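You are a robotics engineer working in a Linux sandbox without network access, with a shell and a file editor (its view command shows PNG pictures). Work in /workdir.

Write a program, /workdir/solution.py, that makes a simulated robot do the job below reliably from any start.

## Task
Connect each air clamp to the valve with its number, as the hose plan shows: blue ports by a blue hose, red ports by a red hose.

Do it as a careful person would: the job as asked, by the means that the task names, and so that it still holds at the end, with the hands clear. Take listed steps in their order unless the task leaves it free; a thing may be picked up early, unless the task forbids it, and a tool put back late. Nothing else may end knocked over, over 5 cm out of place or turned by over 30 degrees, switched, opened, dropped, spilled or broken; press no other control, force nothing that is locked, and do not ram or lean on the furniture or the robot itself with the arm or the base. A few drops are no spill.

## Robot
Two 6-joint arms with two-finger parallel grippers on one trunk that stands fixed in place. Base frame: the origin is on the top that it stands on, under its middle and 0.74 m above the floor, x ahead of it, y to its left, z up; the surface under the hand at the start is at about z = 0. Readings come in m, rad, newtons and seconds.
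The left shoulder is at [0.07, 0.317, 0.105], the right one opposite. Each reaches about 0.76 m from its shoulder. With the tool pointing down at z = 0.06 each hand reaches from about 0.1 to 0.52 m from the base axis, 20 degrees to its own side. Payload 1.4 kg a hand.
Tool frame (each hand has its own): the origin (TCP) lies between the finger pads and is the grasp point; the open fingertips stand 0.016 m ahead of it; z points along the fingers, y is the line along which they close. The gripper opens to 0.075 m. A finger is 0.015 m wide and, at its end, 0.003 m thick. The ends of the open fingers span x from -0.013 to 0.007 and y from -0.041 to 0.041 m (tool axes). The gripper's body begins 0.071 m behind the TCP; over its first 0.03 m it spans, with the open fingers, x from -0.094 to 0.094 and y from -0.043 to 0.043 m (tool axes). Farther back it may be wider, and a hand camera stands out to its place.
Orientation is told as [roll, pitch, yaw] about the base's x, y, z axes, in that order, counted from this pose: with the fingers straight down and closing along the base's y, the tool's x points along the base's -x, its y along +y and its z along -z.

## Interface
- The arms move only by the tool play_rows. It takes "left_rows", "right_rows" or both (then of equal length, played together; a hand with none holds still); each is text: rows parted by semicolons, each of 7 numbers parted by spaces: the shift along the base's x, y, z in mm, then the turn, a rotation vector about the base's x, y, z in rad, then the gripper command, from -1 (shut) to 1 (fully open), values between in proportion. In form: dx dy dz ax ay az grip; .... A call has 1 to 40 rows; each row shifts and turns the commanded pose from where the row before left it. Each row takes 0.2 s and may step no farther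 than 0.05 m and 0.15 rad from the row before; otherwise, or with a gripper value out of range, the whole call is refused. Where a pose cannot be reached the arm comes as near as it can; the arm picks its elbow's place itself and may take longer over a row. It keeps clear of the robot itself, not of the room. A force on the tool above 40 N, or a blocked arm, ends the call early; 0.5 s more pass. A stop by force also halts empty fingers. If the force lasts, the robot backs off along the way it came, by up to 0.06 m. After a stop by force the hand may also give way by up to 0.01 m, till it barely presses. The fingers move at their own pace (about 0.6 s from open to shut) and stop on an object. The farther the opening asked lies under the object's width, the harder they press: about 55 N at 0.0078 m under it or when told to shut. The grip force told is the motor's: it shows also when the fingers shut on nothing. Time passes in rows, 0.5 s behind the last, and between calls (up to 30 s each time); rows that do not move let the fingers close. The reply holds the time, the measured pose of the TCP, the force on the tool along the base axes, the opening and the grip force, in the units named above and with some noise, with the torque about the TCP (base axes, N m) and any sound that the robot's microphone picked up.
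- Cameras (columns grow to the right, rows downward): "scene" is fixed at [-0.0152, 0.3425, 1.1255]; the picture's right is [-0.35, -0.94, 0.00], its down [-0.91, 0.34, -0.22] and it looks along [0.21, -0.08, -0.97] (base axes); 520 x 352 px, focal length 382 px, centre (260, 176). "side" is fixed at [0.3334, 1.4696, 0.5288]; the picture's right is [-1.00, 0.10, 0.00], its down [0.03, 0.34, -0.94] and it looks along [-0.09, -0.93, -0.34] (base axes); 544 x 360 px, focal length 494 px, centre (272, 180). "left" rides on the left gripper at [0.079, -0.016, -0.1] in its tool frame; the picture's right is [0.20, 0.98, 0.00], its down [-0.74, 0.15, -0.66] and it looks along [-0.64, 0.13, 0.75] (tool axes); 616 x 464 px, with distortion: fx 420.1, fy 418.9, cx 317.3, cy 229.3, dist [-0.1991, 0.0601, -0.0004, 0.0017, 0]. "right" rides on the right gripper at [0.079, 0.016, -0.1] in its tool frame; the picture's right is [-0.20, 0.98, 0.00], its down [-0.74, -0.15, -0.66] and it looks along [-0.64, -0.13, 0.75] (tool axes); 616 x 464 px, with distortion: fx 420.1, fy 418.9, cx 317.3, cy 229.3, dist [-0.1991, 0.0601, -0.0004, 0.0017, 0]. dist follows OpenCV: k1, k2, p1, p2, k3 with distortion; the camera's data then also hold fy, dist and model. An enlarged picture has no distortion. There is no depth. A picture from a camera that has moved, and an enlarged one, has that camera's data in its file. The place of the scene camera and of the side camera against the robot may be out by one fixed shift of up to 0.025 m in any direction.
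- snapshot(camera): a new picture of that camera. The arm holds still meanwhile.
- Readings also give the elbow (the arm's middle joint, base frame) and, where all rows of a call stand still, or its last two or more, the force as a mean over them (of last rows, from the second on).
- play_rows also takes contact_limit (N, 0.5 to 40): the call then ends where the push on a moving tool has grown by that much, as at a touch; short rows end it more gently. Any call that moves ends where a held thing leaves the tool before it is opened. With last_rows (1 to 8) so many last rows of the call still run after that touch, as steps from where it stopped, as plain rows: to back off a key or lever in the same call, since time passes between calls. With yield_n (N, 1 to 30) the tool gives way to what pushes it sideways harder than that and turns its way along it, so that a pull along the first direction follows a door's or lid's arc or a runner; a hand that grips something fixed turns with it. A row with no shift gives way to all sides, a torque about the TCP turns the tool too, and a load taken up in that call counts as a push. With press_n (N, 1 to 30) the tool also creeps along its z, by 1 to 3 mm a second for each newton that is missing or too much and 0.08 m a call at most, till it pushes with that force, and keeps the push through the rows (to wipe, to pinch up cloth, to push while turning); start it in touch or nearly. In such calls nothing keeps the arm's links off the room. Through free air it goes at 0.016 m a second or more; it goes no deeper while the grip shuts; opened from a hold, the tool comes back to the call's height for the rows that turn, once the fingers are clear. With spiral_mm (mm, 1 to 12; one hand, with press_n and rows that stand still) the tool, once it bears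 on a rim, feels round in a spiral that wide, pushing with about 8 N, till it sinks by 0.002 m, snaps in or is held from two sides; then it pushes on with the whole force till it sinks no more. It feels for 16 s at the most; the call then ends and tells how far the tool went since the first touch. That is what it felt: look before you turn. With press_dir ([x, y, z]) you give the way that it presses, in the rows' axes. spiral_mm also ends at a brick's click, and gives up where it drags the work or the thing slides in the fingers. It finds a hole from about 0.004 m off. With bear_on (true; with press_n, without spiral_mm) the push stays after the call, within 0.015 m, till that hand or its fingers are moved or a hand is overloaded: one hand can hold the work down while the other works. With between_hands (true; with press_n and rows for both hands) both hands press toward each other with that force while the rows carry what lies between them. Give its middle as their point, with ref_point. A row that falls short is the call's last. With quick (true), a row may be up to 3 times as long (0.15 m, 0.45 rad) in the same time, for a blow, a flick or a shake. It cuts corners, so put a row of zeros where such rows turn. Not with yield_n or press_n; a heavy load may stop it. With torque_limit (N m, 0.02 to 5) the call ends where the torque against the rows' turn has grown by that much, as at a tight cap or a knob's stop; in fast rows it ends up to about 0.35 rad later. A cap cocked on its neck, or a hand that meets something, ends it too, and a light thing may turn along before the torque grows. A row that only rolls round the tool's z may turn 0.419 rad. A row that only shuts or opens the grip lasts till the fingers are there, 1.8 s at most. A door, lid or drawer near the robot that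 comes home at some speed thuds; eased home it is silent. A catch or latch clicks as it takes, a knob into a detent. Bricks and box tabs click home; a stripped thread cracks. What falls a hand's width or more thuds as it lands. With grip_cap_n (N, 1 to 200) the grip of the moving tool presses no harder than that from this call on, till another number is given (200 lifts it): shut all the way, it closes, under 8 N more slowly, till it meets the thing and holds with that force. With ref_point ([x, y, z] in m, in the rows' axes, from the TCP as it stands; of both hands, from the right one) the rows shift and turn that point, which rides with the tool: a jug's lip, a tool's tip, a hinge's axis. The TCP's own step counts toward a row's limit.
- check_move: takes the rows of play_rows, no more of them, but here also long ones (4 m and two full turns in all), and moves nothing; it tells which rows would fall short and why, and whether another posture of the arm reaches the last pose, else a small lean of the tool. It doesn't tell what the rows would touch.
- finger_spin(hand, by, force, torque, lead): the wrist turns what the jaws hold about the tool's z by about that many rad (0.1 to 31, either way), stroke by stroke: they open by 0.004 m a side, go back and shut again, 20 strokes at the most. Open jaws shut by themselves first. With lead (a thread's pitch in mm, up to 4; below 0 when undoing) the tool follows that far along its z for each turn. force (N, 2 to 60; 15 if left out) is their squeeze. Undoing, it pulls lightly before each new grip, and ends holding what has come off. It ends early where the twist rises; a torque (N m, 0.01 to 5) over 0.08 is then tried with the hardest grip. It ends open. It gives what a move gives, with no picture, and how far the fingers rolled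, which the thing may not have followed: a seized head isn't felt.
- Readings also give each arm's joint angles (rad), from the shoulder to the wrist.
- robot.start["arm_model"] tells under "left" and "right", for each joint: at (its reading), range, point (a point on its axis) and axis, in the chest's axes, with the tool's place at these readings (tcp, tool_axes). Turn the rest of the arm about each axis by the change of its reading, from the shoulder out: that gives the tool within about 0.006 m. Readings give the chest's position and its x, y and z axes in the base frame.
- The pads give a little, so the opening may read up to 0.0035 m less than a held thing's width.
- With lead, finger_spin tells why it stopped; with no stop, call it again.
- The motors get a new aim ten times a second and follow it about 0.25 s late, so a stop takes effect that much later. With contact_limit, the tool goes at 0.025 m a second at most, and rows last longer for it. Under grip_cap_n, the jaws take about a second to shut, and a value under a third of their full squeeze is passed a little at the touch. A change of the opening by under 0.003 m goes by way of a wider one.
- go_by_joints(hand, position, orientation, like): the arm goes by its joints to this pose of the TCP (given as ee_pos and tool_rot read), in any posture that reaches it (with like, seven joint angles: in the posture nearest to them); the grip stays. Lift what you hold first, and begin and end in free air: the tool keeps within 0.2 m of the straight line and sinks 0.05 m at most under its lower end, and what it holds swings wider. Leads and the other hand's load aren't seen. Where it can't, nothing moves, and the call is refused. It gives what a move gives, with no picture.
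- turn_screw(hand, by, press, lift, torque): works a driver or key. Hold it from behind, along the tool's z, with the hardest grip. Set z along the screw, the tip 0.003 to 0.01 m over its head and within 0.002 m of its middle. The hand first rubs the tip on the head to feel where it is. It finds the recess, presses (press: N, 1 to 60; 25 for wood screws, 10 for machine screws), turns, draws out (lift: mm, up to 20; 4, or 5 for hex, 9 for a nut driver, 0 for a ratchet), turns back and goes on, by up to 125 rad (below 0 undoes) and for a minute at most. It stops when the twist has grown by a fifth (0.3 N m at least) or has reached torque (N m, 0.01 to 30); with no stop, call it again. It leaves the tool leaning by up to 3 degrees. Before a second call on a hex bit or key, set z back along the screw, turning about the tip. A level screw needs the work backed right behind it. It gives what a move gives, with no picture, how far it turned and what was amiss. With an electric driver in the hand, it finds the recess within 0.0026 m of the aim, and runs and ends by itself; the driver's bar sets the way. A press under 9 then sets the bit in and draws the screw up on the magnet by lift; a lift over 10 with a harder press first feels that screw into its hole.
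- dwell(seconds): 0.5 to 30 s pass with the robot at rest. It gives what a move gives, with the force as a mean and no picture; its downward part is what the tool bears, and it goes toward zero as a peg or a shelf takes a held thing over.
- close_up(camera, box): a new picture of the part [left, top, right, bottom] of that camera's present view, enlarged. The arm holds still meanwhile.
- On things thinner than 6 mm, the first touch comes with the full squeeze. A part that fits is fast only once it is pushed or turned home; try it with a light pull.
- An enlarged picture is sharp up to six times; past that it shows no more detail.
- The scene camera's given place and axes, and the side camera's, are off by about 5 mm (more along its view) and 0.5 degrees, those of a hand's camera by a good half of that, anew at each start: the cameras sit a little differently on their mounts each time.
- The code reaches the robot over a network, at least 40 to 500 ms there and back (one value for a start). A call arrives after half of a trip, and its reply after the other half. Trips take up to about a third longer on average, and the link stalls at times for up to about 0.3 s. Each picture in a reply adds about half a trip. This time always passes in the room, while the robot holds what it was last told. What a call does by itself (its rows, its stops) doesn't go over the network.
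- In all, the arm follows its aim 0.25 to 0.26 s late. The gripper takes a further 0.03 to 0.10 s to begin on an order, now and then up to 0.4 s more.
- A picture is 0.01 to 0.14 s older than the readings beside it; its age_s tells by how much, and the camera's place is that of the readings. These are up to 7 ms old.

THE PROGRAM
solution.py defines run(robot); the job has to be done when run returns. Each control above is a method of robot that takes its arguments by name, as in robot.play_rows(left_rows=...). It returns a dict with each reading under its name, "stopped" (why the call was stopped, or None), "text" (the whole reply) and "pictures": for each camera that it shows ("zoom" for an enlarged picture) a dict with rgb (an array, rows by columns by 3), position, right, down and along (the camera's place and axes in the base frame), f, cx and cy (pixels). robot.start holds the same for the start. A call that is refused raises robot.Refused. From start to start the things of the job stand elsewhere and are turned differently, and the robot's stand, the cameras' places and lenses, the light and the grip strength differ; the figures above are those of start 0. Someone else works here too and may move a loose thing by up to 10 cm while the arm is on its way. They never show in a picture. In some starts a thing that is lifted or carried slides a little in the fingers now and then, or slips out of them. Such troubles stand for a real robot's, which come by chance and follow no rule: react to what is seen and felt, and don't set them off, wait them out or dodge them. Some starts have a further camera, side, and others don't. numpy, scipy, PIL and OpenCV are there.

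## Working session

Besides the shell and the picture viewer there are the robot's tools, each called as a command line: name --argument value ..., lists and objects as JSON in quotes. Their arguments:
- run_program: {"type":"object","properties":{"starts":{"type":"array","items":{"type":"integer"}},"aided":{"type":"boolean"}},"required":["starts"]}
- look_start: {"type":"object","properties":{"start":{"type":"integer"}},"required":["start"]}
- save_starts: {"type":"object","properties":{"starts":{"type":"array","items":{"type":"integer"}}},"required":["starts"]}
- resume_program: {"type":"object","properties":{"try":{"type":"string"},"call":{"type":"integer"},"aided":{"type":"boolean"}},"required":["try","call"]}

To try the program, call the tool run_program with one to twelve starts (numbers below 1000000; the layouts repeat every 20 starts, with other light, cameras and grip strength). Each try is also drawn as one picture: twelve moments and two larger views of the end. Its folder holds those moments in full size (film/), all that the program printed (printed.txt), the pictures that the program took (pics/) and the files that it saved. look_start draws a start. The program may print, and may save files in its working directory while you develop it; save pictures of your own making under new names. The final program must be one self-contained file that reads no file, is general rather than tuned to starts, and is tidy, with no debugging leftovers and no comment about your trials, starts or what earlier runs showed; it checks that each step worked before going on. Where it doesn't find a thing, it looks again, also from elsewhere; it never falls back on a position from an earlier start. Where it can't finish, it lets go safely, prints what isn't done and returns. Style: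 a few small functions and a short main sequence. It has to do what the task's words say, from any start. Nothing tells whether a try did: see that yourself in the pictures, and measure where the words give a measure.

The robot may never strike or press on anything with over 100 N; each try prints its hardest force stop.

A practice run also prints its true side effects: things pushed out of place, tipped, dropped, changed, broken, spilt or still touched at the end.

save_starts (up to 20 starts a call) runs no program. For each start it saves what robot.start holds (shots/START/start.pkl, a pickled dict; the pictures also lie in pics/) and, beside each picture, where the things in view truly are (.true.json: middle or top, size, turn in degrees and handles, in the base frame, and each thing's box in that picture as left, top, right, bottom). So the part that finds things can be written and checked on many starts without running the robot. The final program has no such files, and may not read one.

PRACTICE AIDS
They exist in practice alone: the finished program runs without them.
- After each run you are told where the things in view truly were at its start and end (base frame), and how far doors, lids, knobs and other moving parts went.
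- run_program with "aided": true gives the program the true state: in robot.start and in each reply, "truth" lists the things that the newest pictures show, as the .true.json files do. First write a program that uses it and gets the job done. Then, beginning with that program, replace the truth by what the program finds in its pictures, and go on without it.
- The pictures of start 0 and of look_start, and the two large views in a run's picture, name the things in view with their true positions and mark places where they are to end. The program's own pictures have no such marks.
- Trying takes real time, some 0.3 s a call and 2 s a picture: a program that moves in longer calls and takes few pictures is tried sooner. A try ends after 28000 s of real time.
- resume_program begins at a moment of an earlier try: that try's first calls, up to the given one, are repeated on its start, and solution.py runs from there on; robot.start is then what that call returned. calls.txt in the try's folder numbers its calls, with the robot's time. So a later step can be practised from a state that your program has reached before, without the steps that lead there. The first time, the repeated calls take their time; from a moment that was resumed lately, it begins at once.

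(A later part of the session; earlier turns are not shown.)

```bash
cd /workdir && ls && wc -l src/* && cat src/a_core.py
```

```text
__pycache__
ba.py
ba2.py
ba3.py
build.sh
cal.py
cal2.py
dev.py
kin.py
last.sh
lg.sh
lib.py
limit.txt
mont.py
pf.py
pics
piv.py
prog.py
resume.txt
runs
sag.py
sag2.py
shots
sm.py
solution.py
src
src_old1
st1.py
st2.py
st3.py
st4.py
st5.py
st6.py
start0
t1.py
t10.py
t11.py
t12.py
t13.py
t14.py
t15.py
t16.py
t2.py
t3.py
t4.py
t5.py
t6.py
t7.py
t8.py
t9.py
tmp
  321 src/a_core.py
  110 src/b_calib.py
  108 src/c_plugs.py
  268 src/d_steps.py
   50 src/z_main.py
  857 total
"""Connects the four air clamps to their valves, with the left arm and its hand camera.

A plug is picked up lying down, turned upright between the fingers against the wall of a clamp,
and pushed into its port till it clicks. Places are in the fixture's frame: the origin is on the
table under its middle, x points to the valves. Lengths are in metres, angles in radians.
"""
from collections import namedtuple
from itertools import combinations

import cv2
import numpy as np
from scipy import ndimage
from scipy.optimize import least_squares
from scipy.spatial.transform import Rotation
import dev  #D

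X, Y, UP = np.eye(3)
DEG = np.pi / 180

# The fixture: its ports, the outer walls of the clamps, and its solids (x range, |y| range, top).
TOP, CLAMP_WALL, VALVE_WALL = 0.044, 0.179, 0.12
PORTS = {}
for n, (clamp_x, clamp_side) in enumerate([(0.01, 1), (-0.09, 1), (-0.09, -1), (0.01, -1)], 1):
    for tone, valve_x, clamp_y in (("blue", 0.111, 0.127), ("red", 0.144, 0.16)):
        PORTS["valve", n, tone] = np.array([valve_x, (2.5 - n) * 0.064, TOP])
        PORTS["clamp", n, tone] = np.array([clamp_x, clamp_side * clamp_y, TOP])
SOLIDS = [(-0.15, 0.17, 0, 0.19, 0.012), (-0.135, 0.055, 0, 0.065, 0.032), (0.074, 0.158, 0, VALVE_WALL, TOP),
          (-0.019, 0.034, 0.073, CLAMP_WALL, TOP), (-0.119, -0.065, 0.073, CLAMP_WALL, TOP),
          (0.012, 0.028, 0.04, 0.097, 0.062), (-0.088, -0.072, 0.04, 0.097, 0.062)]

# A plug: half the length and the radius of its sleeve, its nut, and its tip from the sleeve's middle.
SLEEVE, SLEEVE_R, NUT, NUT_R, TIP, DEPTH = 0.01, 0.0066, 0.007, 0.0075, 0.03, 0.0125

# The hand, in tool axes: the middle of the pads, the open fingertips, and points on its hull.
PAD, CORNERS = np.array([0, 0, 0.01]), np.array([(x, y, 0.0157) for x in (-0.008, 0.007) for y in (-0.012, 0.012)])
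STIFFNESS = np.array([200, 180, 180, 14, 15, 15])
FINGERTIPS = np.array([[0.007, -0.0392, 0.0157], [0.007, 0.0392, 0.0157]])
HULL = np.array([np.linspace((x0, y * w0 + off, z0), (x1, y * w1 + off, z1), 5) for y in (-1, 0, 1) for x0, w0, z0, x1, w1, z1, off in [
    (-0.018, 0.014, 0, -0.094, 0.043, -0.05, 0), (0.007, 0.013, -0.005, 0.012, 0.036, -0.055, 0),
    (0.02, 0.043, -0.071, 0.035, 0.035, -0.19, 0), (-0.09, 0.043, -0.08, -0.04, 0.035, -0.19, 0),
    (0.04, 0.004, -0.12, 0.094, 0.011, -0.097, -0.016), (0.094, 0.011, -0.097, 0.11, 0.011, -0.11, -0.016)]]).reshape(-1, 3)

# The hoses in the order of work, and places on one side of the fixture from which to look for their plugs.
HOSES = [(n, colour) for n in (1, 2, 4, 3) for colour in ("red", "blue")]
LOOKOUTS = np.array([(0.11, 0.27), (0, 0.27), (-0.12, 0.24), (-0.22, 0.17), (0.1, 0.1), (-0.06, 0.1), (0.2, 0.34), (0.05, 0.42), (-0.15, 0.38)])

WISH = {("clamp", 1): 55, ("clamp", 2): 30, ("valve", 1): 45, ("valve", 2): 10}
WISH.update({(kind, 5 - n): wish for (kind, n), wish in WISH.items()})
LEVEL = {"clamp": 0.15, "valve": 0.2}
PAINT, BRASS = False, True
Plug = namedtuple("Plug", "colour centre axis")


class Failed(Exception):
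    """A step did not work."""


def unit(v):
    return v / np.linalg.norm(v, axis=-1, keepdims=True)


def dot(a, b):
    return (a * b).sum(-1)


def wrap(angle):
    return (angle + np.pi) % (2 * np.pi) - np.pi


def azimuth(v):
    return np.arctan2(v[..., 1], v[..., 0])


def turn(axis, angle=1.0):
    return Rotation.from_rotvec(np.asarray(angle)[..., None] * axis).as_matrix()


def attitude(heading, lean=0.0, tilt=0.0):
    """Tool axes with the camera's side toward heading, the fingers leaning that way and tilted across it."""
    heading, lean, tilt = np.broadcast_arrays(heading, lean, tilt)
    return turn(UP, heading - np.pi) @ turn(X, tilt) @ turn(Y, lean) @ np.diag([-1.0, 1, -1])


def height(points, margin=0.0):
    """How high the fixture and the hose plan behind it stand at these places."""
    x, y = points[..., 0], np.abs(points[..., 1])
    top = np.clip(1.3 * (x + margin - 0.18), 0, 0.23) * (y < 0.215 + margin)
    for x0, x1, y0, y1, z in SOLIDS:
        top = np.maximum(top, z * ((x > x0 - margin) & (x < x1 + margin) & (y > y0 - margin) & (y < y1 + margin)))
    return top


def clearance(p, R, filled=()):
    """The least height of the hand's hull over the fixture and the plugs that stand in these ports."""
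    hull = p[..., None, :] + HULL @ np.swapaxes(R, -1, -2)
    top = height(hull, 0.008)
    for key in filled:
        top = np.maximum(top, 0.09 * (np.linalg.norm((hull - PORTS[key])[..., :2], axis=-1) < 0.014))
    return (hull[..., 2] - top).min(-1)


def reading(reply):
    return np.array(reply["left_ee_pos"]), Rotation.from_euler("xyz", reply["left_tool_rot"]).as_matrix() * [-1, 1, -1]


class Chain:
    """Closed-form kinematics of the left arm, in the base frame."""

    def __init__(self, start):
        model, chest = start["arm_model"]["left"], np.array(start["chest position"])
        self.at, self.range, point, axis = (np.delete(model[k], 2, 0) for k in ("at", "range", "point", "axis"))
        self.point, self.axis = P, A = point + chest, unit(axis)
        self.tcp, self.R = model["tcp"] + chest, Rotation.from_matrix(np.transpose(model["tool_axes"])).as_matrix()
        wrist = P[4] + A[4] * dot(P[5] - P[4], A[4])
        self.wrist = (wrist - self.tcp) @ self.R
        self.link = dot(P[3] - wrist, A[4]), dot(P[3] - wrist, np.cross(A[4], A[3]))
        self.lengths = np.linalg.norm(P[2] - P[1]), np.linalg.norm(P[3] - P[2])
        self.zero = np.zeros(6)
        self.zero = self.at - self.joints(self.tcp, self.R)[0]

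    def joints(self, p, R):
        """Joint angles for tool poses, and how far these keep from the ends of the arm's range."""
        wrist, x, z = p + R @ self.wrist, R[..., 0], R[..., 2]
        out = unit((wrist - self.point[0]) * [1, 1, 0])
        side = np.cross(UP, out)
        yaw_axis = unit(np.cross(z, side))
        forearm_end = wrist + self.link[0] * yaw_axis + self.link[1] * np.cross(yaw_axis, side)
        r = dot(forearm_end - self.point[0], out) - np.linalg.norm((self.point[1] - self.point[0])[:2])
        h, (a, b) = forearm_end[..., 2] - self.point[1, 2], self.lengths
        stretch = (r * r + h * h - a * a - b * b) / (2 * a * b)
        elbow = np.arccos(stretch.clip(-1, 1))
        upper = np.arctan2(r, h) - np.arctan2(b * np.sin(elbow), a + b * np.cos(elbow))
        q = self.zero + np.stack([azimuth(out) * self.axis[0, 2], upper, elbow,
                                  np.arctan2(-yaw_axis[..., 2], dot(yaw_axis, out)) - upper - elbow,
                                  np.arcsin(dot(z, side).clip(-1, 1)),
                                  np.arctan2(dot(np.cross(z, yaw_axis), x), -dot(yaw_axis, x))], -1)
        return q, np.minimum(np.minimum(q - self.range[:, 0], self.range[:, 1] - q).min(-1), 0.98 - stretch)

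    def pose(self, q):
        p, R = self.tcp, self.R
        for i in range(5, -1, -1):
            T = turn(self.axis[i], q[..., i] - self.at[i])
            p, R = self.point[i] + (T @ (p - self.point[i])[..., None])[..., 0], T @ R
        return p, R


class View:
    """A picture of the hand camera, with the camera's place and axes."""

    def __init__(self, picture, eye, axes):
        self.picture, self.rgb, self.eye, self.axes = picture, picture["rgb"], eye, axes
        self.focal = np.array([picture["f"], picture.get("fy", picture["f"])])
        self.centre = np.array([picture["cx"], picture["cy"]])

    def project(self, points):
        local = (points - self.eye) @ self.axes
        xy = (local[..., :2] / np.maximum(local[..., 2:], 1e-3)).clip(-2, 2)
        k1, k2, p1, p2 = self.picture.get("dist", np.zeros(4))[:4]
        r2, shear = dot(xy, xy)[..., None], np.array([p2, p1])
        return (xy * (1 + k1 * r2 + k2 * r2 * r2 + 2 * dot(xy, shear)[..., None]) + r2 * shear) * self.focal + self.centre

    def colours(self, pixels):
        return cv2.remap(self.rgb, pixels.astype(np.float32), None, cv2.INTER_LINEAR)

    def patch(self, middle, half, step, across=X, down=Y):
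        """The picture laid on a square in space: its colours and the places that they belong to."""
        s = np.arange(-half, half + step / 2, step)
        places = middle + s[None, :, None] * across + s[:, None, None] * down
        return self.colours(self.project(places)), places

    def along_ray(self, point, z):
        """The place at height z that is seen in line with point."""
        return self.eye + (point - self.eye) * (z - self.eye[2]) / (point[2] - self.eye[2])


class Arm:
    """The left arm. Its errors are six joint offsets, its camera's turn and shift, and the fixture's place and turn."""

    def __init__(self, robot):
        self.robot, self.chain, self.errors, self.gain = robot, Chain(robot.start), np.zeros(16), np.ones(3, np.float32)
        self.rings, self.tips, self.opening, self.held, self.filled, self.loose = [], None, 0.075, None, set(), []
        self.heard = set()
        p, R = reading(robot.start)
        self.camera = camera = robot.start["pictures"]["left"]
        self.mount = (camera["position"] - p) @ R, R.T @ np.stack([camera[k] for k in ("right", "down", "along")], 1)
        self.note(robot.start)

    def note(self, reply):
        self.q, self.width = self.chain.joints(*reading(reply))[0], reply["left_gripper_width"]
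        self.heard |= {sound for sound in ("snap", "pop") for line in reply["text"].split("\n") if "heard" in line and sound in line}
        return reply

    def pose(self, q=None, errors=None):
        """The tool's true place and axes."""
        q, errors = self.q if q is None else q, self.errors if errors is None else errors
        (p, R), T = self.chain.pose(q + errors[:6]), turn(UP, errors[15])
        return (p - errors[12:15]) @ T, T.T @ R

    def joints(self, p, R):
        T = turn(UP, self.errors[15])
        q, margin = self.chain.joints(p @ T.T + self.errors[12:15], T @ R)
        return q - self.errors[:6], margin

    @property
    def shoulder(self):
        return (self.chain.point[0] - self.errors[12:15]) @ turn(UP, self.errors[15])

    def lens(self, errors=None):
        """The camera's true place and axes on the tool."""
        errors = self.errors if errors is None else errors
        return self.mount[0] + errors[9:12], turn(errors[6:9]) @ self.mount[1]

    def view(self, picture, q=None, errors=None):
        (p, R), (eye, axes) = self.pose(q, errors), self.lens(errors)
        return View(picture, p + R @ eye, R @ axes)

    def look(self, points=None):
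        """A new picture, enlarged round the points if there are any."""
        if points is None:
            reply = self.robot.snapshot(camera="left")
        else:
            size, pixels = np.array(self.camera["rgb"].shape[1::-1]), self.view(self.camera).project(points)
            half = size / 2 * np.clip((np.ptp(pixels, axis=0) / size).max(), 1 / 4, 1)
            middle = np.clip((pixels.max(0) + pixels.min(0)) / 2, half, size - half)
            reply = self.robot.close_up(camera="left", box=[int(v) for v in (*(middle - half), *(middle + half))])
        picture = reply["pictures"]["left" if points is None else "zoom"]
        dev.seen(self, reply)  #D
        return self.view(dict(picture, rgb=cv2.GaussianBlur(picture["rgb"] * self.gain, (0, 0), 0.8 if points is not None else 0.4)))

    def play(self, rows, **options):
        grip = self.opening / 0.0375 - 1
        text = ";".join(" ".join(f"{v:.4f}" for v in (*row, grip)) for row in rows)
        reply = self.note(self.robot.play_rows(left_rows=text, **options))
        dev.played(self, rows, options, reply)  #D
        if self.held and self.width < NUT_R:
            self.held = None
            raise Failed("the plug slipped out of the fingers")
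        return reply

    def grip(self, opening, **options):
        self.opening, self.held = opening, None if opening else self.held
        return self.play(np.zeros((1, 6)), **options)

    def follow(self, stops, step=0.04, start=None, **options):
        """Goes by the joints through these postures."""
        path = [self.q if start is None else start]
        for q in stops:
            p, R = self.chain.pose(np.linspace(path[-1], q, 21))
            effort = max(np.linalg.norm(np.diff(p, axis=0), axis=1).max() / step,
                         Rotation.from_matrix(R[1:] @ R[:-1].transpose(0, 2, 1)).magnitude().max() / 0.14)
            path += list(np.linspace(path[-1], q, int(20 * effort) + 2)[1:])
        p, R = self.chain.pose(np.array(path))
        rows = np.c_[np.diff(p, axis=0) * 1000, Rotation.from_matrix(R[1:] @ R[:-1].transpose(0, 2, 1)).as_rotvec()]
        for first in range(0, len(rows), 40):
            reply = self.play(rows[first:first + 40], **options)
            if reply["stopped"]:
                break
        dev.followed(self, path, reply, start)  #D
        return reply

    def move(self, p, R, **options):
        return self.follow([self.joints(p, R)[0]], **options)

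    def shift(self, by, **options):
        p, R = self.pose()
        return self.move(p + by, R, **options)

    def touch_down(self, p, R):
        """Lowers the tool to a little under the pose, till it bears on something near it."""
        for limit in (6, 9, 12):
            if not self.move(p - 0.008 * UP, R, contact_limit=limit)["stopped"] or self.pose()[0][2] < p[2] + 0.004:
                break

    def push(self, p, R, force, step=0.003):
        """Aims past the pose by as much as the soft joints give way under this force."""
        place, axes = self.pose(self.q + 1e-4 * np.eye(7, 6, -1))
        pads = place + axes @ PAD
        aim, before = self.joints(p, R)[0] + (pads[1:] - pads[0]) @ force / 1e-4 / STIFFNESS, self.aim
        self.aim = aim
        return self.follow([aim], step, before)

    def raised(self, p, R, level):
        """The posture over this pose at the given level, with the fingers leaning as little more as the arm needs."""
        rise, lean = (v.ravel() for v in np.meshgrid(np.linspace(max(level - p[2], 0), 0, 6), np.arange(0, 50, 5) * DEG))
        side = np.cross(UP, unit((p - self.shoulder) * [1, 1, 0]))
        q, margin = self.joints(p + rise[:, None] * UP, turn(side, -lean) @ R)
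        return q[np.argmin(lean - 20 * rise + 100 * np.maximum(0.05 - margin, 0))]

    def settle(self, p, R):
        """Goes to the pose, again and again while the soft joints leave the tool short of it."""
        for _ in range(4):
            self.move(p, R, step=0.01)
            if np.linalg.norm(self.pose()[0] - p) < 0.0012:
                break

    def travel(self, p, R, level=0.19):
        """Goes up to the level, across, and down to the pose."""
        stops = [self.raised(*self.pose(), level), self.raised(p, R, level), self.joints(p, R)[0]]
        if self.follow(stops)["stopped"]:
            raise Failed("the arm was stopped on its way")

    def choose(self, p, R, cost, room=0.005):
        """The cheapest of these poses that the arm can take with room round the hand, or None."""
        q, margin = self.joints(p, R)
        aloof = np.linalg.norm((p + R @ self.mount[0] - self.shoulder)[:, :2], axis=1) > 0.11
        cost = np.where((margin > 0.05) & aloof & (clearance(p, R, self.filled) > room), cost + 0.02 / np.maximum(margin, 0.05), np.inf)
        return (p[cost.argmin()], R[cost.argmin()]) if cost.min() < np.inf else None

    def look_at(self, place, distance=0.3, heading=None, lean=None):
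        """Brings the camera over the place, looking as steeply as it can unless an attitude is wanted."""
        headings, leans, tilts = DEG * np.mgrid[0:360:15, -30:41:10, -30:31:15].reshape(3, -1)
        R, (eye, axes) = attitude(headings, leans, tilts), self.lens()
        ray = R @ axes @ unit(np.array([0, -0.2, 1]))
        p = place - distance * ray - R @ eye
        cost = 3 * ray[:, 2] + 0.1 * np.abs(self.joints(p, R)[0] - self.q).max(1) + 100 * np.maximum(0.12 - p[:, 2], 0)
        if heading is not None:
            cost += 5 * (np.abs(wrap(headings - heading)) + np.abs(leans - lean) + np.abs(tilts))
        pose = self.choose(p, R, cost, 0.04)
        if pose:
            self.travel(*pose)
        return self.look()
```

```bash
cd /workdir && cat src/d_steps.py
```

```text
def ball(centre, radius):
    return centre + radius * np.r_[np.eye(3), -np.eye(3)]


def apart(a, b):
    return np.linalg.norm(a.centre - b.centre)


def side_of(key):
    return np.sign(2.5 - key[1])


def swivel(held):
    """The angle of a held plug against the fingers: positive with its tip on the camera's side."""
    return np.arctan2(held.axis[0], held.axis[2])


def loose_plugs(arm, view, middle, half, colour):
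    """The plugs of this colour in the picture that stand in no port."""
    plugs = []
    for plug in spot_plugs(view, middle, half, colour):
        seated = [PORTS[key] + 0.016 * UP for key in arm.filled if key[2] == colour]
        if all(np.linalg.norm(view.along_ray(plug.centre, place[2]) - place) > 0.012 for place in seated):
            ray = np.array([view.along_ray(plug.centre, z) for z in np.arange(0.07, 0.006, -0.001)])
            plugs.append(plug._replace(centre=ray[np.argmax(ray[:, 2] < height(ray) + NUT_R + 0.0005)]))
    return plugs


def survey(arm, key, first):
    """Looks over a port's side of the table from one place after another. Gives the plugs of its colour seen so far."""
    side, arm.loose = side_of(key), []
    for middle in sorted(np.c_[LOOKOUTS * [1, side], np.zeros(len(LOOKOUTS))], key=lambda place: np.linalg.norm(place - first)):
        view = arm.look_at(middle, 0.35)
        dev.save("survey", view.rgb)  #D
        for plug in loose_plugs(arm, view, middle, 0.25, "blue") + loose_plugs(arm, view, middle, 0.25, "red"):
            if side * plug.centre[1] > -0.1 * (height(plug.centre) > 0) and all(apart(plug, other) > 0.012 + 0.01 * (plug.colour == other.colour) for other in arm.loose):
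                arm.loose.append(plug)
        dev.log("survey", " ".join("%s(%.0f,%.0f,%.0f)%.0f" % (p.colour[0], *(p.centre * 1000), np.degrees(azimuth(p.axis))) for p in arm.loose))  #D
        yield [plug for plug in arm.loose if plug.colour == key[2]]


def find_plugs(arm, key, spares):
    """The loose plugs of the hose for this port. The side's other hose of that colour is kept in spares for the nearer clamp."""
    kind, n, colour = key
    row = side_of(key) * 0.25 * Y
    spare = spares.setdefault((side_of(key), colour), row + np.outer([-0.04, 0], X) + {"blue": -0.2, "red": 0.18}[colour] * X)
    if n in (2, 3):
        first = spare.mean(0) if kind == "clamp" else row - 0.07 * X
        return next((plugs for plugs in survey(arm, key, first) if plugs), [])

    def mismatch(pair):
        a, b = pair
        return abs(apart(a, b) - 0.04) + 0.02 * np.linalg.norm(a.axis - b.axis) + 0.1 * np.linalg.norm(a.centre + b.centre - spare.sum(0))
    for plugs in survey(arm, key, row + 0.4 * spare.mean(0) * X):
        if len(plugs) >= (4 if kind == "clamp" else 3):
            pair = min(combinations(plugs, 2), key=mismatch)
            spare[:] = [plug.centre for plug in pair]
            return [plug for plug in plugs if all(plug is not other for other in pair)]
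    return [plug for plug in plugs if np.linalg.norm(spare - plug.centre, axis=1).min() > 0.13]


def seat(R):
    """How a plug that lies on the ground comes to sit between fingers that touch the ground beside it."""
    down = -R[..., 2, :]
    axis = unit(np.cross(Y, down))
    return Plug(None, UP * (((down @ CORNERS.T).max(-1) - NUT_R) / down[..., 2])[..., None] + 0.003 * axis, axis)


def grasp_pose(arm, plug):
    """A pose that takes the plug by its sleeve, as well in line with it and leaning as far toward its tip as the hand can."""
    skews, leans, tilts = DEG * np.mgrid[-65:66:5, -47.5:33:5, -30:31:10].reshape(3, -1)
    R = attitude(azimuth(plug.axis) + skews, leans, tilts)
    p = plug.centre - np.einsum("nij,nj->ni", R, seat(R).centre) + 0.008 * np.sin(skews)[:, None] ** 2 * R[:, :, 0] * [1, 1, 0]
    cost = np.abs(skews) + 4 * skews ** 2 + 3 * np.abs(tilts) - 0.5 * leans - 0.6 * (leans > 25 * DEG)
    return arm.choose(p, R, cost - 0.2 * R[:, :, 0] @ arm.pose()[1][:, 0])


def measure_lying(arm, plug):
    """Looks closely at a plug that lies in view."""
    view = arm.look(ball(plug.centre, 0.05))
    near = loose_plugs(arm, view, plug.centre, 0.045, plug.colour)
    dev.dump("lying", (view.picture, view.eye, view.axes, plug, dev.S["truth"], arm.errors))  #D
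    if not near:
        dev.save("gone", view.rgb)  #D
        raise Failed("the plug is not where it was")
    guess = min(near, key=lambda other: apart(other, plug))
    guesses = [guess._replace(axis=unit(guess.axis + slope * UP)) for slope in (0, -0.5, 0.5)]
    plug, support = fit_plug(view, guesses, plug_outline, lambda c, a: np.c_[(c - guess.centre) / [0.01, 0.01, 0.002], a[:, 2] / 0.1])
    dev.log("lying", plug.centre * 1000, plug.axis, support, dev.truth(arm, plug))  #D
    return plug


def measure_held(arm, points=np.zeros((0, 3))):
    """Measures how the plug sits between the fingers. The picture also shows the points."""
    (p, R), (eye, axes), held = arm.pose(), arm.lens(), arm.held
    view, across = arm.look(np.r_[ball(p + R @ (held.centre + 0.005 * X), 0.03), points]), np.cross(Y, held.axis)
    dev.dump("held", (view.picture, *arm.lens(), held, dev.S["truth"], arm.errors, arm.pose()))  #D
    guesses = [held._replace(axis=turn(Y, change * DEG) @ held.axis) for change in (0, -20, 20)]
    seen, support = fit_plug(View(view.picture, eye, axes), guesses, held_outline, lambda c, a: np.c_[
        (c - held.centre * [1, 0, 1]) / [0.005, 0.001, 0.005], (c - held.centre) @ across / 0.0005, a[:, 1] / 0.02])
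    dev.log("held", seen.centre * 1000, "phi %.0f was %.0f" % (np.degrees(swivel(seen)), np.degrees(swivel(held))), "support", support, dev.truth(arm, seen, True))  #D
    if support > 0.25:
        arm.held = seen._replace(axis=held.axis if abs(swivel(seen) - swivel(held)) < 5 * DEG else seen.axis)
    return view


def rake(arm, p, R):
    """Draws what lies between the open fingers away from the edge on which one of them stands."""
    across = unit(R[:, 1] * [1, 1, 0])
    away = min(across, -across, key=lambda way: height(p + 0.015 * way, 0.005) - 0.001 * way @ p)
    arm.shift(0.01 * away - 0.003 * UP, step=0.004)
    arm.move(p + 0.03 * away, R, step=0.004)


def take(arm, colour, R):
    """Shuts the fingers on the plug that lies between them, lifts it and sees how it sits."""
    arm.grip(0)
    if not 0.011 < arm.width < 0.0165:
        raise Failed("the fingers did not close on the plug")
    arm.held = seat(R)._replace(colour=colour)
    arm.shift(0.04 * UP, step=0.02)
    measure_held(arm)


def pick(arm, plug):
    """Takes a lying plug by its sleeve and lifts it."""
    arm.opening, looks = 0.04, 0
    while True:
        pose, (here, axes) = grasp_pose(arm, plug), arm.pose()
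        if not pose or looks > 3:
            raise Failed("the plug is out of reach")
        p, R = pose
        near = np.linalg.norm(here - p) < 0.07 and Rotation.from_matrix(R @ axes.T).magnitude() < 15 * DEG
        if near and looks:
            break
        arm.travel(p + 0.035 * UP, R, level=0 if near else 0.19)
        plug, looks = measure_lying(arm, plug), looks + 1
    skew = np.arcsin(abs(plug.axis @ R[:, 1]))
    arm.opening = min(2 * SLEEVE_R / np.cos(skew) + 0.015 * np.tan(skew) + 0.008, 0.075)
    arm.settle(p + 0.015 * UP, R)
    arm.touch_down(p, R)
    dev.log("touch", (arm.pose()[0] - p) * 1000, arm.pose()[0][2] * 1000, "skew %.0f lean %.0f tilt %.0f" % (np.degrees(skew), *np.degrees(np.arcsin(R[2, :2]))))  #D
    if arm.pose()[0][2] > p[2] + 0.006:
        rake(arm, p, R)
        raise Failed("a finger could not get down beside the plug")
    take(arm, plug.colour, R)


def well_held(held):
    """Whether the plug sits so between the fingers that it can be pushed into a port."""
    offset = held.centre - seat(attitude(0.0, 30 * DEG)).centre
    return 45 * DEG < swivel(held) < 64 * DEG and abs(offset @ held.axis) < 0.005 and abs(offset @ np.cross(Y, held.axis)) < 0.003


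def set_down(arm, key):
    """Lets the held plug down on a free spot of the table, between fingers that lean toward its tip. Gives the hand's pose there."""
    held, (here, axes) = arm.held, arm.pose()
    x, y, headings = np.mgrid[-0.2:0.15:0.02, 0.22:0.39:0.02, 0:2 * np.pi:10 * DEG].reshape(3, -1)
    spots, ways = np.c_[x, side_of(key) * y, np.full(len(x), NUT_R)], turn(UP, headings) @ X
    R = attitude(headings, min(32.5 * DEG, 135 * DEG - swivel(held)))
    cost = 12 * np.linalg.norm(spots - here, axis=1) + np.abs(wrap(headings - azimuth(axes @ held.axis)))
    cost += 100 * (height(spots + 0.02 * ways, 0.015) + height(spots - 0.02 * ways, 0.015))
    for other in arm.loose:
        cost += sum(60 * np.maximum(0.045 - np.linalg.norm(spots - back * ways - other.centre, axis=1), 0) for back in (0, 0.05, 0.1))
    if key[0] == "valve":
        cost += 50 * np.maximum(np.linalg.norm(spots - PORTS["clamp", key[1], key[2]], axis=1) - 0.26, 0)
    pose = arm.choose(spots - R @ seat(R[0]).centre, R, cost)
    if not pose:
        raise Failed("there is no room to set the plug down")
    p, R = pose
    above = p + R @ (seat(R).centre - held.centre) + 0.012 * abs((R @ held.axis)[2]) * UP
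    arm.travel(above + 0.02 * UP, R, level=0.07 if abs(here[1]) > 0.2 else 0.18)
    arm.touch_down(above, R)
    dev.log("set down", p * 1000, "h%.0f" % np.degrees(azimuth(R[:, 0])), (arm.pose()[0] - p) * 1000)  #D
    arm.grip(0.018)
    return p, R


def reseat(arm, key):
    """Takes a better hold of the plug."""
    colour = arm.held.colour
    p, R = set_down(arm, key)
    arm.touch_down(p, R)
    dev.log("reseat", (arm.pose()[0] - p) * 1000)  #D
    take(arm, colour, R)


def port_attitude(arm, key, shunned):
    """The hand's attitude at a port: leaning so that the held plug stands as upright as there is room for."""
    held = arm.held
    headings, leans = DEG * np.mgrid[0:360:5, 20:61:2.5].reshape(2, -1)
    R, tilts = attitude(headings, -leans), swivel(held) - leans
    p = PORTS[key] + (TIP - DEPTH) * UP - R @ held.centre
    wish = np.pi + side_of(key) * WISH[key[:2]] * DEG
    cost = 4 * np.abs(tilts - 4 * DEG) + 100 * (tilts > 12 * DEG) + 0.7 * np.abs(wrap(headings - wish))
    cost += sum(2 * np.exp(-(wrap(headings - heading) / 0.4) ** 2) for heading in shunned)
    pose = arm.choose(p, R, np.where(arm.joints(p + 0.03 * UP - 0.05 * R[:, :, 2], R)[1] > 0, cost, np.inf), 0.008)
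    if not pose or (pose[1] @ held.axis)[2] > -np.cos(12.5 * DEG):
        raise Failed("the port is out of reach with the plug held like this")
    return pose[1]


def press_in(arm, port, R):
    """Sets the plug's tip into the port and pushes it home, rocking it if it binds. Tells whether it clicked."""
    tip = arm.held.centre + TIP * arm.held.axis
    p, axis = port - R @ tip, R @ arm.held.axis
    arm.settle(p - 0.005 * axis, R)
    arm.aim, arm.heard = arm.q, arm.heard - {"snap"}
    off = lambda: (arm.pose()[0] - p) @ attitude(azimuth(R[:, 0])) * [1000, 1000, -1000]  #D
    dev.log("before", off())  #D
    arm.push(p + 0.002 * axis, R, 0 * axis)
    dev.log("near", off())  #D
    arm.push(arm.pose()[0], R, 5 * axis)
    dev.log("caught", off())  #D
    arm.push(arm.pose()[0], R, -9 * UP, step=0.005)
    dev.log("press 9", off(), dev.true_plug(arm, port))  #D
    place = arm.pose()[0] + R @ tip
    if place[2] < port[2] - 0.006:
        place[2] = port[2] - DEPTH
        for force, rock, sway in ((15, 0, 0), (19, 0, 0), (19, 4, 0), (19, 1, 3), (19, 1, -3), (19, -3, 0)):
            A = R @ turn(Y, rock * DEG) @ turn(np.cross(Y, arm.held.axis), sway * DEG)
            stopped = arm.push(place - A @ tip, A, -force * UP, step=0.005)["stopped"]
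            dev.log("press", force, rock, sway, off(), arm.heard, dev.true_plug(arm, port))  #D
            if stopped:
                return "snap" in arm.heard
            if "snap" in arm.heard or (arm.pose()[0] + R @ tip)[2] > port[2] - 0.009:
                break
        arm.push(place - A @ tip, A, -4 * UP, step=0.02)
    return "snap" in arm.heard


def standing(arm, key):
    """How high the plug in this port stands over its seat, and the share of its outline that the picture bears out."""
    view = arm.look(ball(PORTS[key] + 0.015 * UP, 0.03))
    port = fit_ring(view, key)[0]
    home = port + (TIP - DEPTH) * UP
    guesses = [Plug(key[2], home + rise * UP, -UP) for rise in (0, 0.006)]
    plug, support = fit_plug(view, guesses, plug_outline, lambda c, a: np.c_[(c - home) / [0.001, 0.001, 0.01], a[:, :2] / 0.07])
    dev.log("standing", key, (plug.centre - home) * 1000, support, dev.true_plug(arm, port))  #D
    return plug.centre[2] - home[2], support


def insert(arm, key):
    """Brings the held plug to its port, pushes it in till it clicks, and lets go."""
    shunned, R = [], None
    for attempt, ahead in enumerate((0.001, 0.001, 0, -0.001, 0.002, 0.001, -0.002, 0.003)):
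        before, R = R, port_attitude(arm, key, shunned)
        p = PORTS[key] + 0.014 * UP - R @ (arm.held.centre + TIP * arm.held.axis)
        if before is None or abs(wrap(azimuth(R[:, 0]) - azimuth(before[:, 0]))) > 0.3:
            arm.travel(p - 0.04 * R[:, 2], R, level=LEVEL[key[0]])
        arm.settle(p, R)
        port, sight = fit_ring(measure_held(arm, ball(PORTS[key], 0.02)), key)
        dev.log("ring", key, "h%.0f b%.0f" % (np.degrees(azimuth(R[:, 0])), np.degrees(np.arcsin(R[2, 0]))), (port - PORTS[key]) * 1000, sight)  #D
        if sight < 0.4 and len(shunned) < 2:
            shunned.append(azimuth(R[:, 0]))
        elif press_in(arm, (port if sight > 0.25 else PORTS[key]) + ahead * unit(R[:, 0] * [1, 1, 0]), R):
            arm.filled.add(key)
            arm.grip(0.026)
            arm.shift(-0.06 * R[:, 2], step=0.02)
            standing(arm, key)
            return
        else:
            dev.log("MISSED")  #D
            arm.shift(0.025 * UP, step=0.01)
            measure_held(arm)
    raise Failed("the plug did not click in")
```

```bash
cd /workdir && cat src/z_main.py dev.py build.sh sm.py lg.sh
```

```text
def connect(arm, key, spares):
    """Fetches a plug of the right hose and pushes it into this port."""
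    arm.grip(0.075)
    plugs = find_plugs(arm, key, spares)
    if not plugs:
        raise Failed("its plug was not found")
    plug = max(plugs, key=lambda plug: plug.centre[0])
    arm.loose = [other for other in arm.loose if other is not plug]
    pick(arm, plug)
    for _ in range(4):
        if well_held(arm.held):
            return insert(arm, key)
        reseat(arm, key)
    raise Failed("its plug does not sit well between the fingers")


def let_go(arm, key):
    """Frees the hand after a failed step."""
    try:
        if arm.held:
            set_down(arm, key)
    except Failed:
        pass
    arm.grip(0.03)
    arm.shift(0.04 * UP)


def run(robot):
    arm, spares = dev.resume(robot, Arm, calibrate)
    for key in [(kind, n, colour) for n, colour in HOSES for kind in ("clamp", "valve")]:
        for _ in range(5):
            if key not in arm.filled:
                dev.checkpoint(arm, spares, key)  #D
                try:
                    connect(arm, key, spares)
                except Failed as reason:
                    dev.log("FAILED", key, reason)  #D
                    dev.side(arm, True)  #D
                    let_go(arm, key)
        if key[0] == "valve":  #D
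            dev.save("top", arm.look_at(np.array([0.02, 0.05 * side_of(key), 0.05]), 0.4).rgb)  #D
            dev.side(arm, True)  #D
        if key not in arm.filled or len(arm.filled) >= dev.LIMIT:
            break
    print("stopped at", key, len(arm.filled))
    dev.save("top", arm.look_at(np.array([0, 0.0, 0.05]), 0.42).rgb)  #D
    dev.judge(arm, PORTS)  #D
    dev.side(arm, True)  #D
"""development logging"""
import numpy as np, cv2, pickle, os, time
np.set_printoptions(suppress=True,linewidth=200,precision=2)
S=dict(calls=0,t=0,truth=[],n=0)
def fmt(a):
    if isinstance(a,np.ndarray): return np.array2string(a,precision=2 if np.abs(a).max()<10 else 1,separator=' ')
    if isinstance(a,float): return '%.2f'%a
    return str(a)
def log(*a):
    with open('log.txt','a') as f: f.write('%4d %6.1f '%(S['calls'],S['t'])+' '.join(fmt(x) for x in a)+'\n')
def seen(arm,reply):
    S['calls']+=1; S['t']=reply.get('time',S['t'])
    if 'left_ee_pos' in reply: arm.note(reply)
    if 'heard' in reply['text']: log('HEARD',[l for l in reply['text'].split('\n') if 'heard' in l])
    S['truth']=reply.get('truth',[])
def played(arm,rows,options,r):
    S['calls']+=1; S['t']=r['time']; p,R=arm.pose()
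    extra=[l[:60] for l in r['text'].split('\n') if not l.startswith(('time','stops so','stopped','left_','right_','chest','left joints'))]
    hd=np.degrees(np.arctan2(-R[0,1],R[1,1])); hd=(180+hd)%360
    log('   .',len(rows),'p',p*1000,'h%.0f b%.0f'%(hd,np.degrees(np.arcsin(R[2,0]))),'F',r['left_force'],'M',r['left_moment'],'w%.1f g%.0f'%(arm.width*1000,r['left_grip_force']),options or '',(r['stopped'] or '')[:90],' | '.join(extra))
def save(name,im):
    os.makedirs('dbg',exist_ok=True); cv2.imwrite('dbg/%04d_%s.jpg'%(S['calls'],name),np.clip(im,0,255).astype(np.uint8)[:,:,::-1])
def dump(name,obj):
    os.makedirs('dbg',exist_ok=True); pickle.dump(obj,open('dbg/%04d_%s.pkl'%(S['calls'],name),'wb'))
def state(arm):
    pickle.dump({k:v for k,v in arm.__dict__.items() if k!='robot'},open('state.pkl','wb'))
def drawfit(view,c,A,outline,support,name='fit'):
    im=np.clip(view.rgb*1.3,0,255).astype(np.uint8).copy()
    for p in view.project(c+outline((view.eye-c)@A)[0]@A.T): cv2.circle(im,tuple(int(v) for v in p.round()),1,(0,255,0),-1)
    for p in S.get('edges',[]) if S.get('offline') else []: cv2.circle(im,tuple(int(v) for v in p.round()),2,(255,0,255),-1)
    cv2.putText(im,'%d s%.2f'%(S['calls'],support),(5,im.shape[0]-8),0,0.7,(255,255,0),2)
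    S['im']=im
    if not S.get('offline'): save(name,im)
def truth(arm,plug,held=False):
    T=[t for t in S['truth'] if 'plug' in t['name']]
    if not T: return ''
    c,a=plug.centre,plug.axis
    if held: p,R=arm.pose(); c,a=p+R@c,R@a
    e=arm.errors; k=np.array([[np.cos(e[15]),-np.sin(e[15]),0],[np.sin(e[15]),np.cos(e[15]),0],[0,0,1]]); w=k@c+e[12:15]
    t=min(T,key=lambda t:np.linalg.norm(t['centre']-w))
    return 'TRUE %s yaw %s tilt %s | true-mine %s mine %s'%(t['centre'],t.get('yaw'),t.get('tilt'),fmt((t['centre']-w-0.0065*(k@a))*1000),'%.0f/%.0f'%(np.degrees(np.arctan2(a[1],a[0])+e[15])-90,np.degrees(np.arccos(-a[2]))))
def side(arm,wide=False):
    cams=S['cams']
    for name in (('side','scene') if wide else ('side',)):
        if name not in cams: continue
        c=cams[name]; X=(np.array([0,0,0.05]) if wide else arm.pose()[0])+arm.errors[12:15]; d=X-c['position']; z=d@c['along']
        u=np.array([d@c['right']/z*c['f']+c['cx'],d@c['down']/z*c['f']+c['cy']]); h=c['f']*(0.24 if wide else 0.06)/z; H,W=c['rgb'].shape[:2]
        box=[max(0,u[0]-1.5*h),max(0,u[1]-h),min(W,u[0]+1.5*h),min(H,u[1]+h)]
        try: r=arm.robot.close_up(camera=name,box=[int(b) for b in box])
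        except Exception as e: continue
        S['calls']+=1; save(name+('W' if wide else ''),r['pictures']['zoom']['rgb'])
LIMIT=int(open('/workdir/limit.txt').read())
def checkpoint(arm,spares,key):
    log('=====',key); os.makedirs('ck',exist_ok=True)
    pickle.dump(({k:v for k,v in arm.__dict__.items() if k!='robot'},spares,{k:S[k] for k in('calls','t','cams')}),open('ck/%04d.pkl'%S['calls'],'wb'))
def resume(robot,Arm,calibrate):
    S['aided']='truth' in robot.start
    if robot.start['time']>1:
        d,spares,s=pickle.load(open('/workdir/'+open('/workdir/resume.txt').read().strip(),'rb')); arm=Arm.__new__(Arm); arm.__dict__.update(d); arm.robot=robot; S.update(s)
        return arm,spares
    S['cams']=robot.start['pictures']; arm=Arm(robot); calibrate(arm)
    return arm,{}
def true_plug(arm,near):
    """true sleeve centre (fixture frame), tilt; aided only"""
    if not S.get('aided'): return None
    r=arm.robot.snapshot(camera='left'); seen(arm,r); e=arm.errors; K=np.array([[np.cos(e[15]),-np.sin(e[15]),0],[np.sin(e[15]),np.cos(e[15]),0],[0,0,1]])
    T=[t for t in r['truth'] if 'plug' in t['name']]
    if not T: return None
    t=min(T,key=lambda t:np.linalg.norm(t['centre']-(K@near+e[12:15])))
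    return '%s tilt %s'%(fmt((K.T@(t['centre']-e[12:15]))*1000),t['tilt'])

def followed(arm,path,reply,start):
    with open('moves.txt','a') as f: f.write(' '.join('%.5f'%v for v in (S['calls'],bool(reply['stopped']),start is not None,*path[0],*path[-2],*path[-1],*arm.q))+'\n')
def judge(arm,PORTS):
    if not S.get('aided'): return
    T=[]
    for cam in ('scene','left'):
        T2=arm.robot.snapshot(camera=cam)['truth']
        if len(T2)>len(T): T=T2
    o=np.array([0.355,0.25,0]); hoses=[]
    for t in T:
        if t['name'].endswith('clamp hose'): hoses.append([t['name'][0]])
        elif 'plug' in t['name'] and hoses:
            c=np.array(t['centre']); k=min(PORTS,key=lambda k:np.linalg.norm(PORTS[k]+o-c)); d=np.linalg.norm((PORTS[k]+o-c)[:2])
            hoses[-1].append('%s%d%s:%.0f'%(k[0][0],k[1],k[2][0],c[2]*1000) if d<0.006 else '(%.0f,%.0f,%.0f)'%tuple((c-o)*1000))
    print(' | '.join(' '.join(h) for h in hoses))
#!/bin/bash
# build.sh [final]
cd /workdir
cat src/*.py > prog.py
if [ "$1" = final ]; then grep -v '#D$' prog.py > solution.py
else (echo "import sys; sys.path.insert(0,'/workdir')"; echo "from ${1:-prog} import run") > solution.py; fi
python3 -c "import prog"
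import sys,glob,re
for run in sorted(glob.glob('/workdir/runs/%s*'%sys.argv[1])):
    try: L=[l for l in open(run+'/log.txt')]
    except: continue
    out=[];cur=None
    for l in L:
        w=l.split()
        if len(w)<3: continue
        if w[2]=='=====':
            k=re.findall(r"'(\w)\w+', (\d), '(\w)",l)[0]; k=''.join(k)
            if k!=cur: out.append(' '+k+'@'+w[0]+':'); cur=k
        elif not out: continue
        elif w[2]=='touch':
            sk=float(l.split('skew')[1].split()[0]); out[-1]+='p' if sk<20 else 'P'
        elif w[2]=='reseat': out[-1]+='r'
        elif w[2]=='MISSED': out[-1]+='m'
        elif w[2]=='press' and w[3]=='19' : out[-1]+='^'
        elif w[2]=='standing':
            z=float(re.findall(r'\[([^\]]*)\]',l)[0].split()[2]); out[-1]+='=' if z<2.5 else '=!%.0f'%z
        elif w[2]=='FAILED': out[-1]+='[%s]'%' '.join(l.split(')')[1].split()[-4:])
        if 'heard: ' in l and 'pop' in l: out[-1]+='<POP%s>'%w[0]
        if 'passed its limit' in l or 'blocked' in l: out[-1]+='<STOP%s>'%w[0]
        if 'thud' in l: out[-1]+='<thud>'
    print(run.split('/')[-1],L[-1].split()[1]+'s',''.join(out))
#!/bin/bash
# lg.sh run : non-move log lines
grep -v '^ *[0-9]* *[0-9.]*    \. ' /workdir/runs/$1/log.txt | grep -v ' errors ' | cut -c1-${2:-200}
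```

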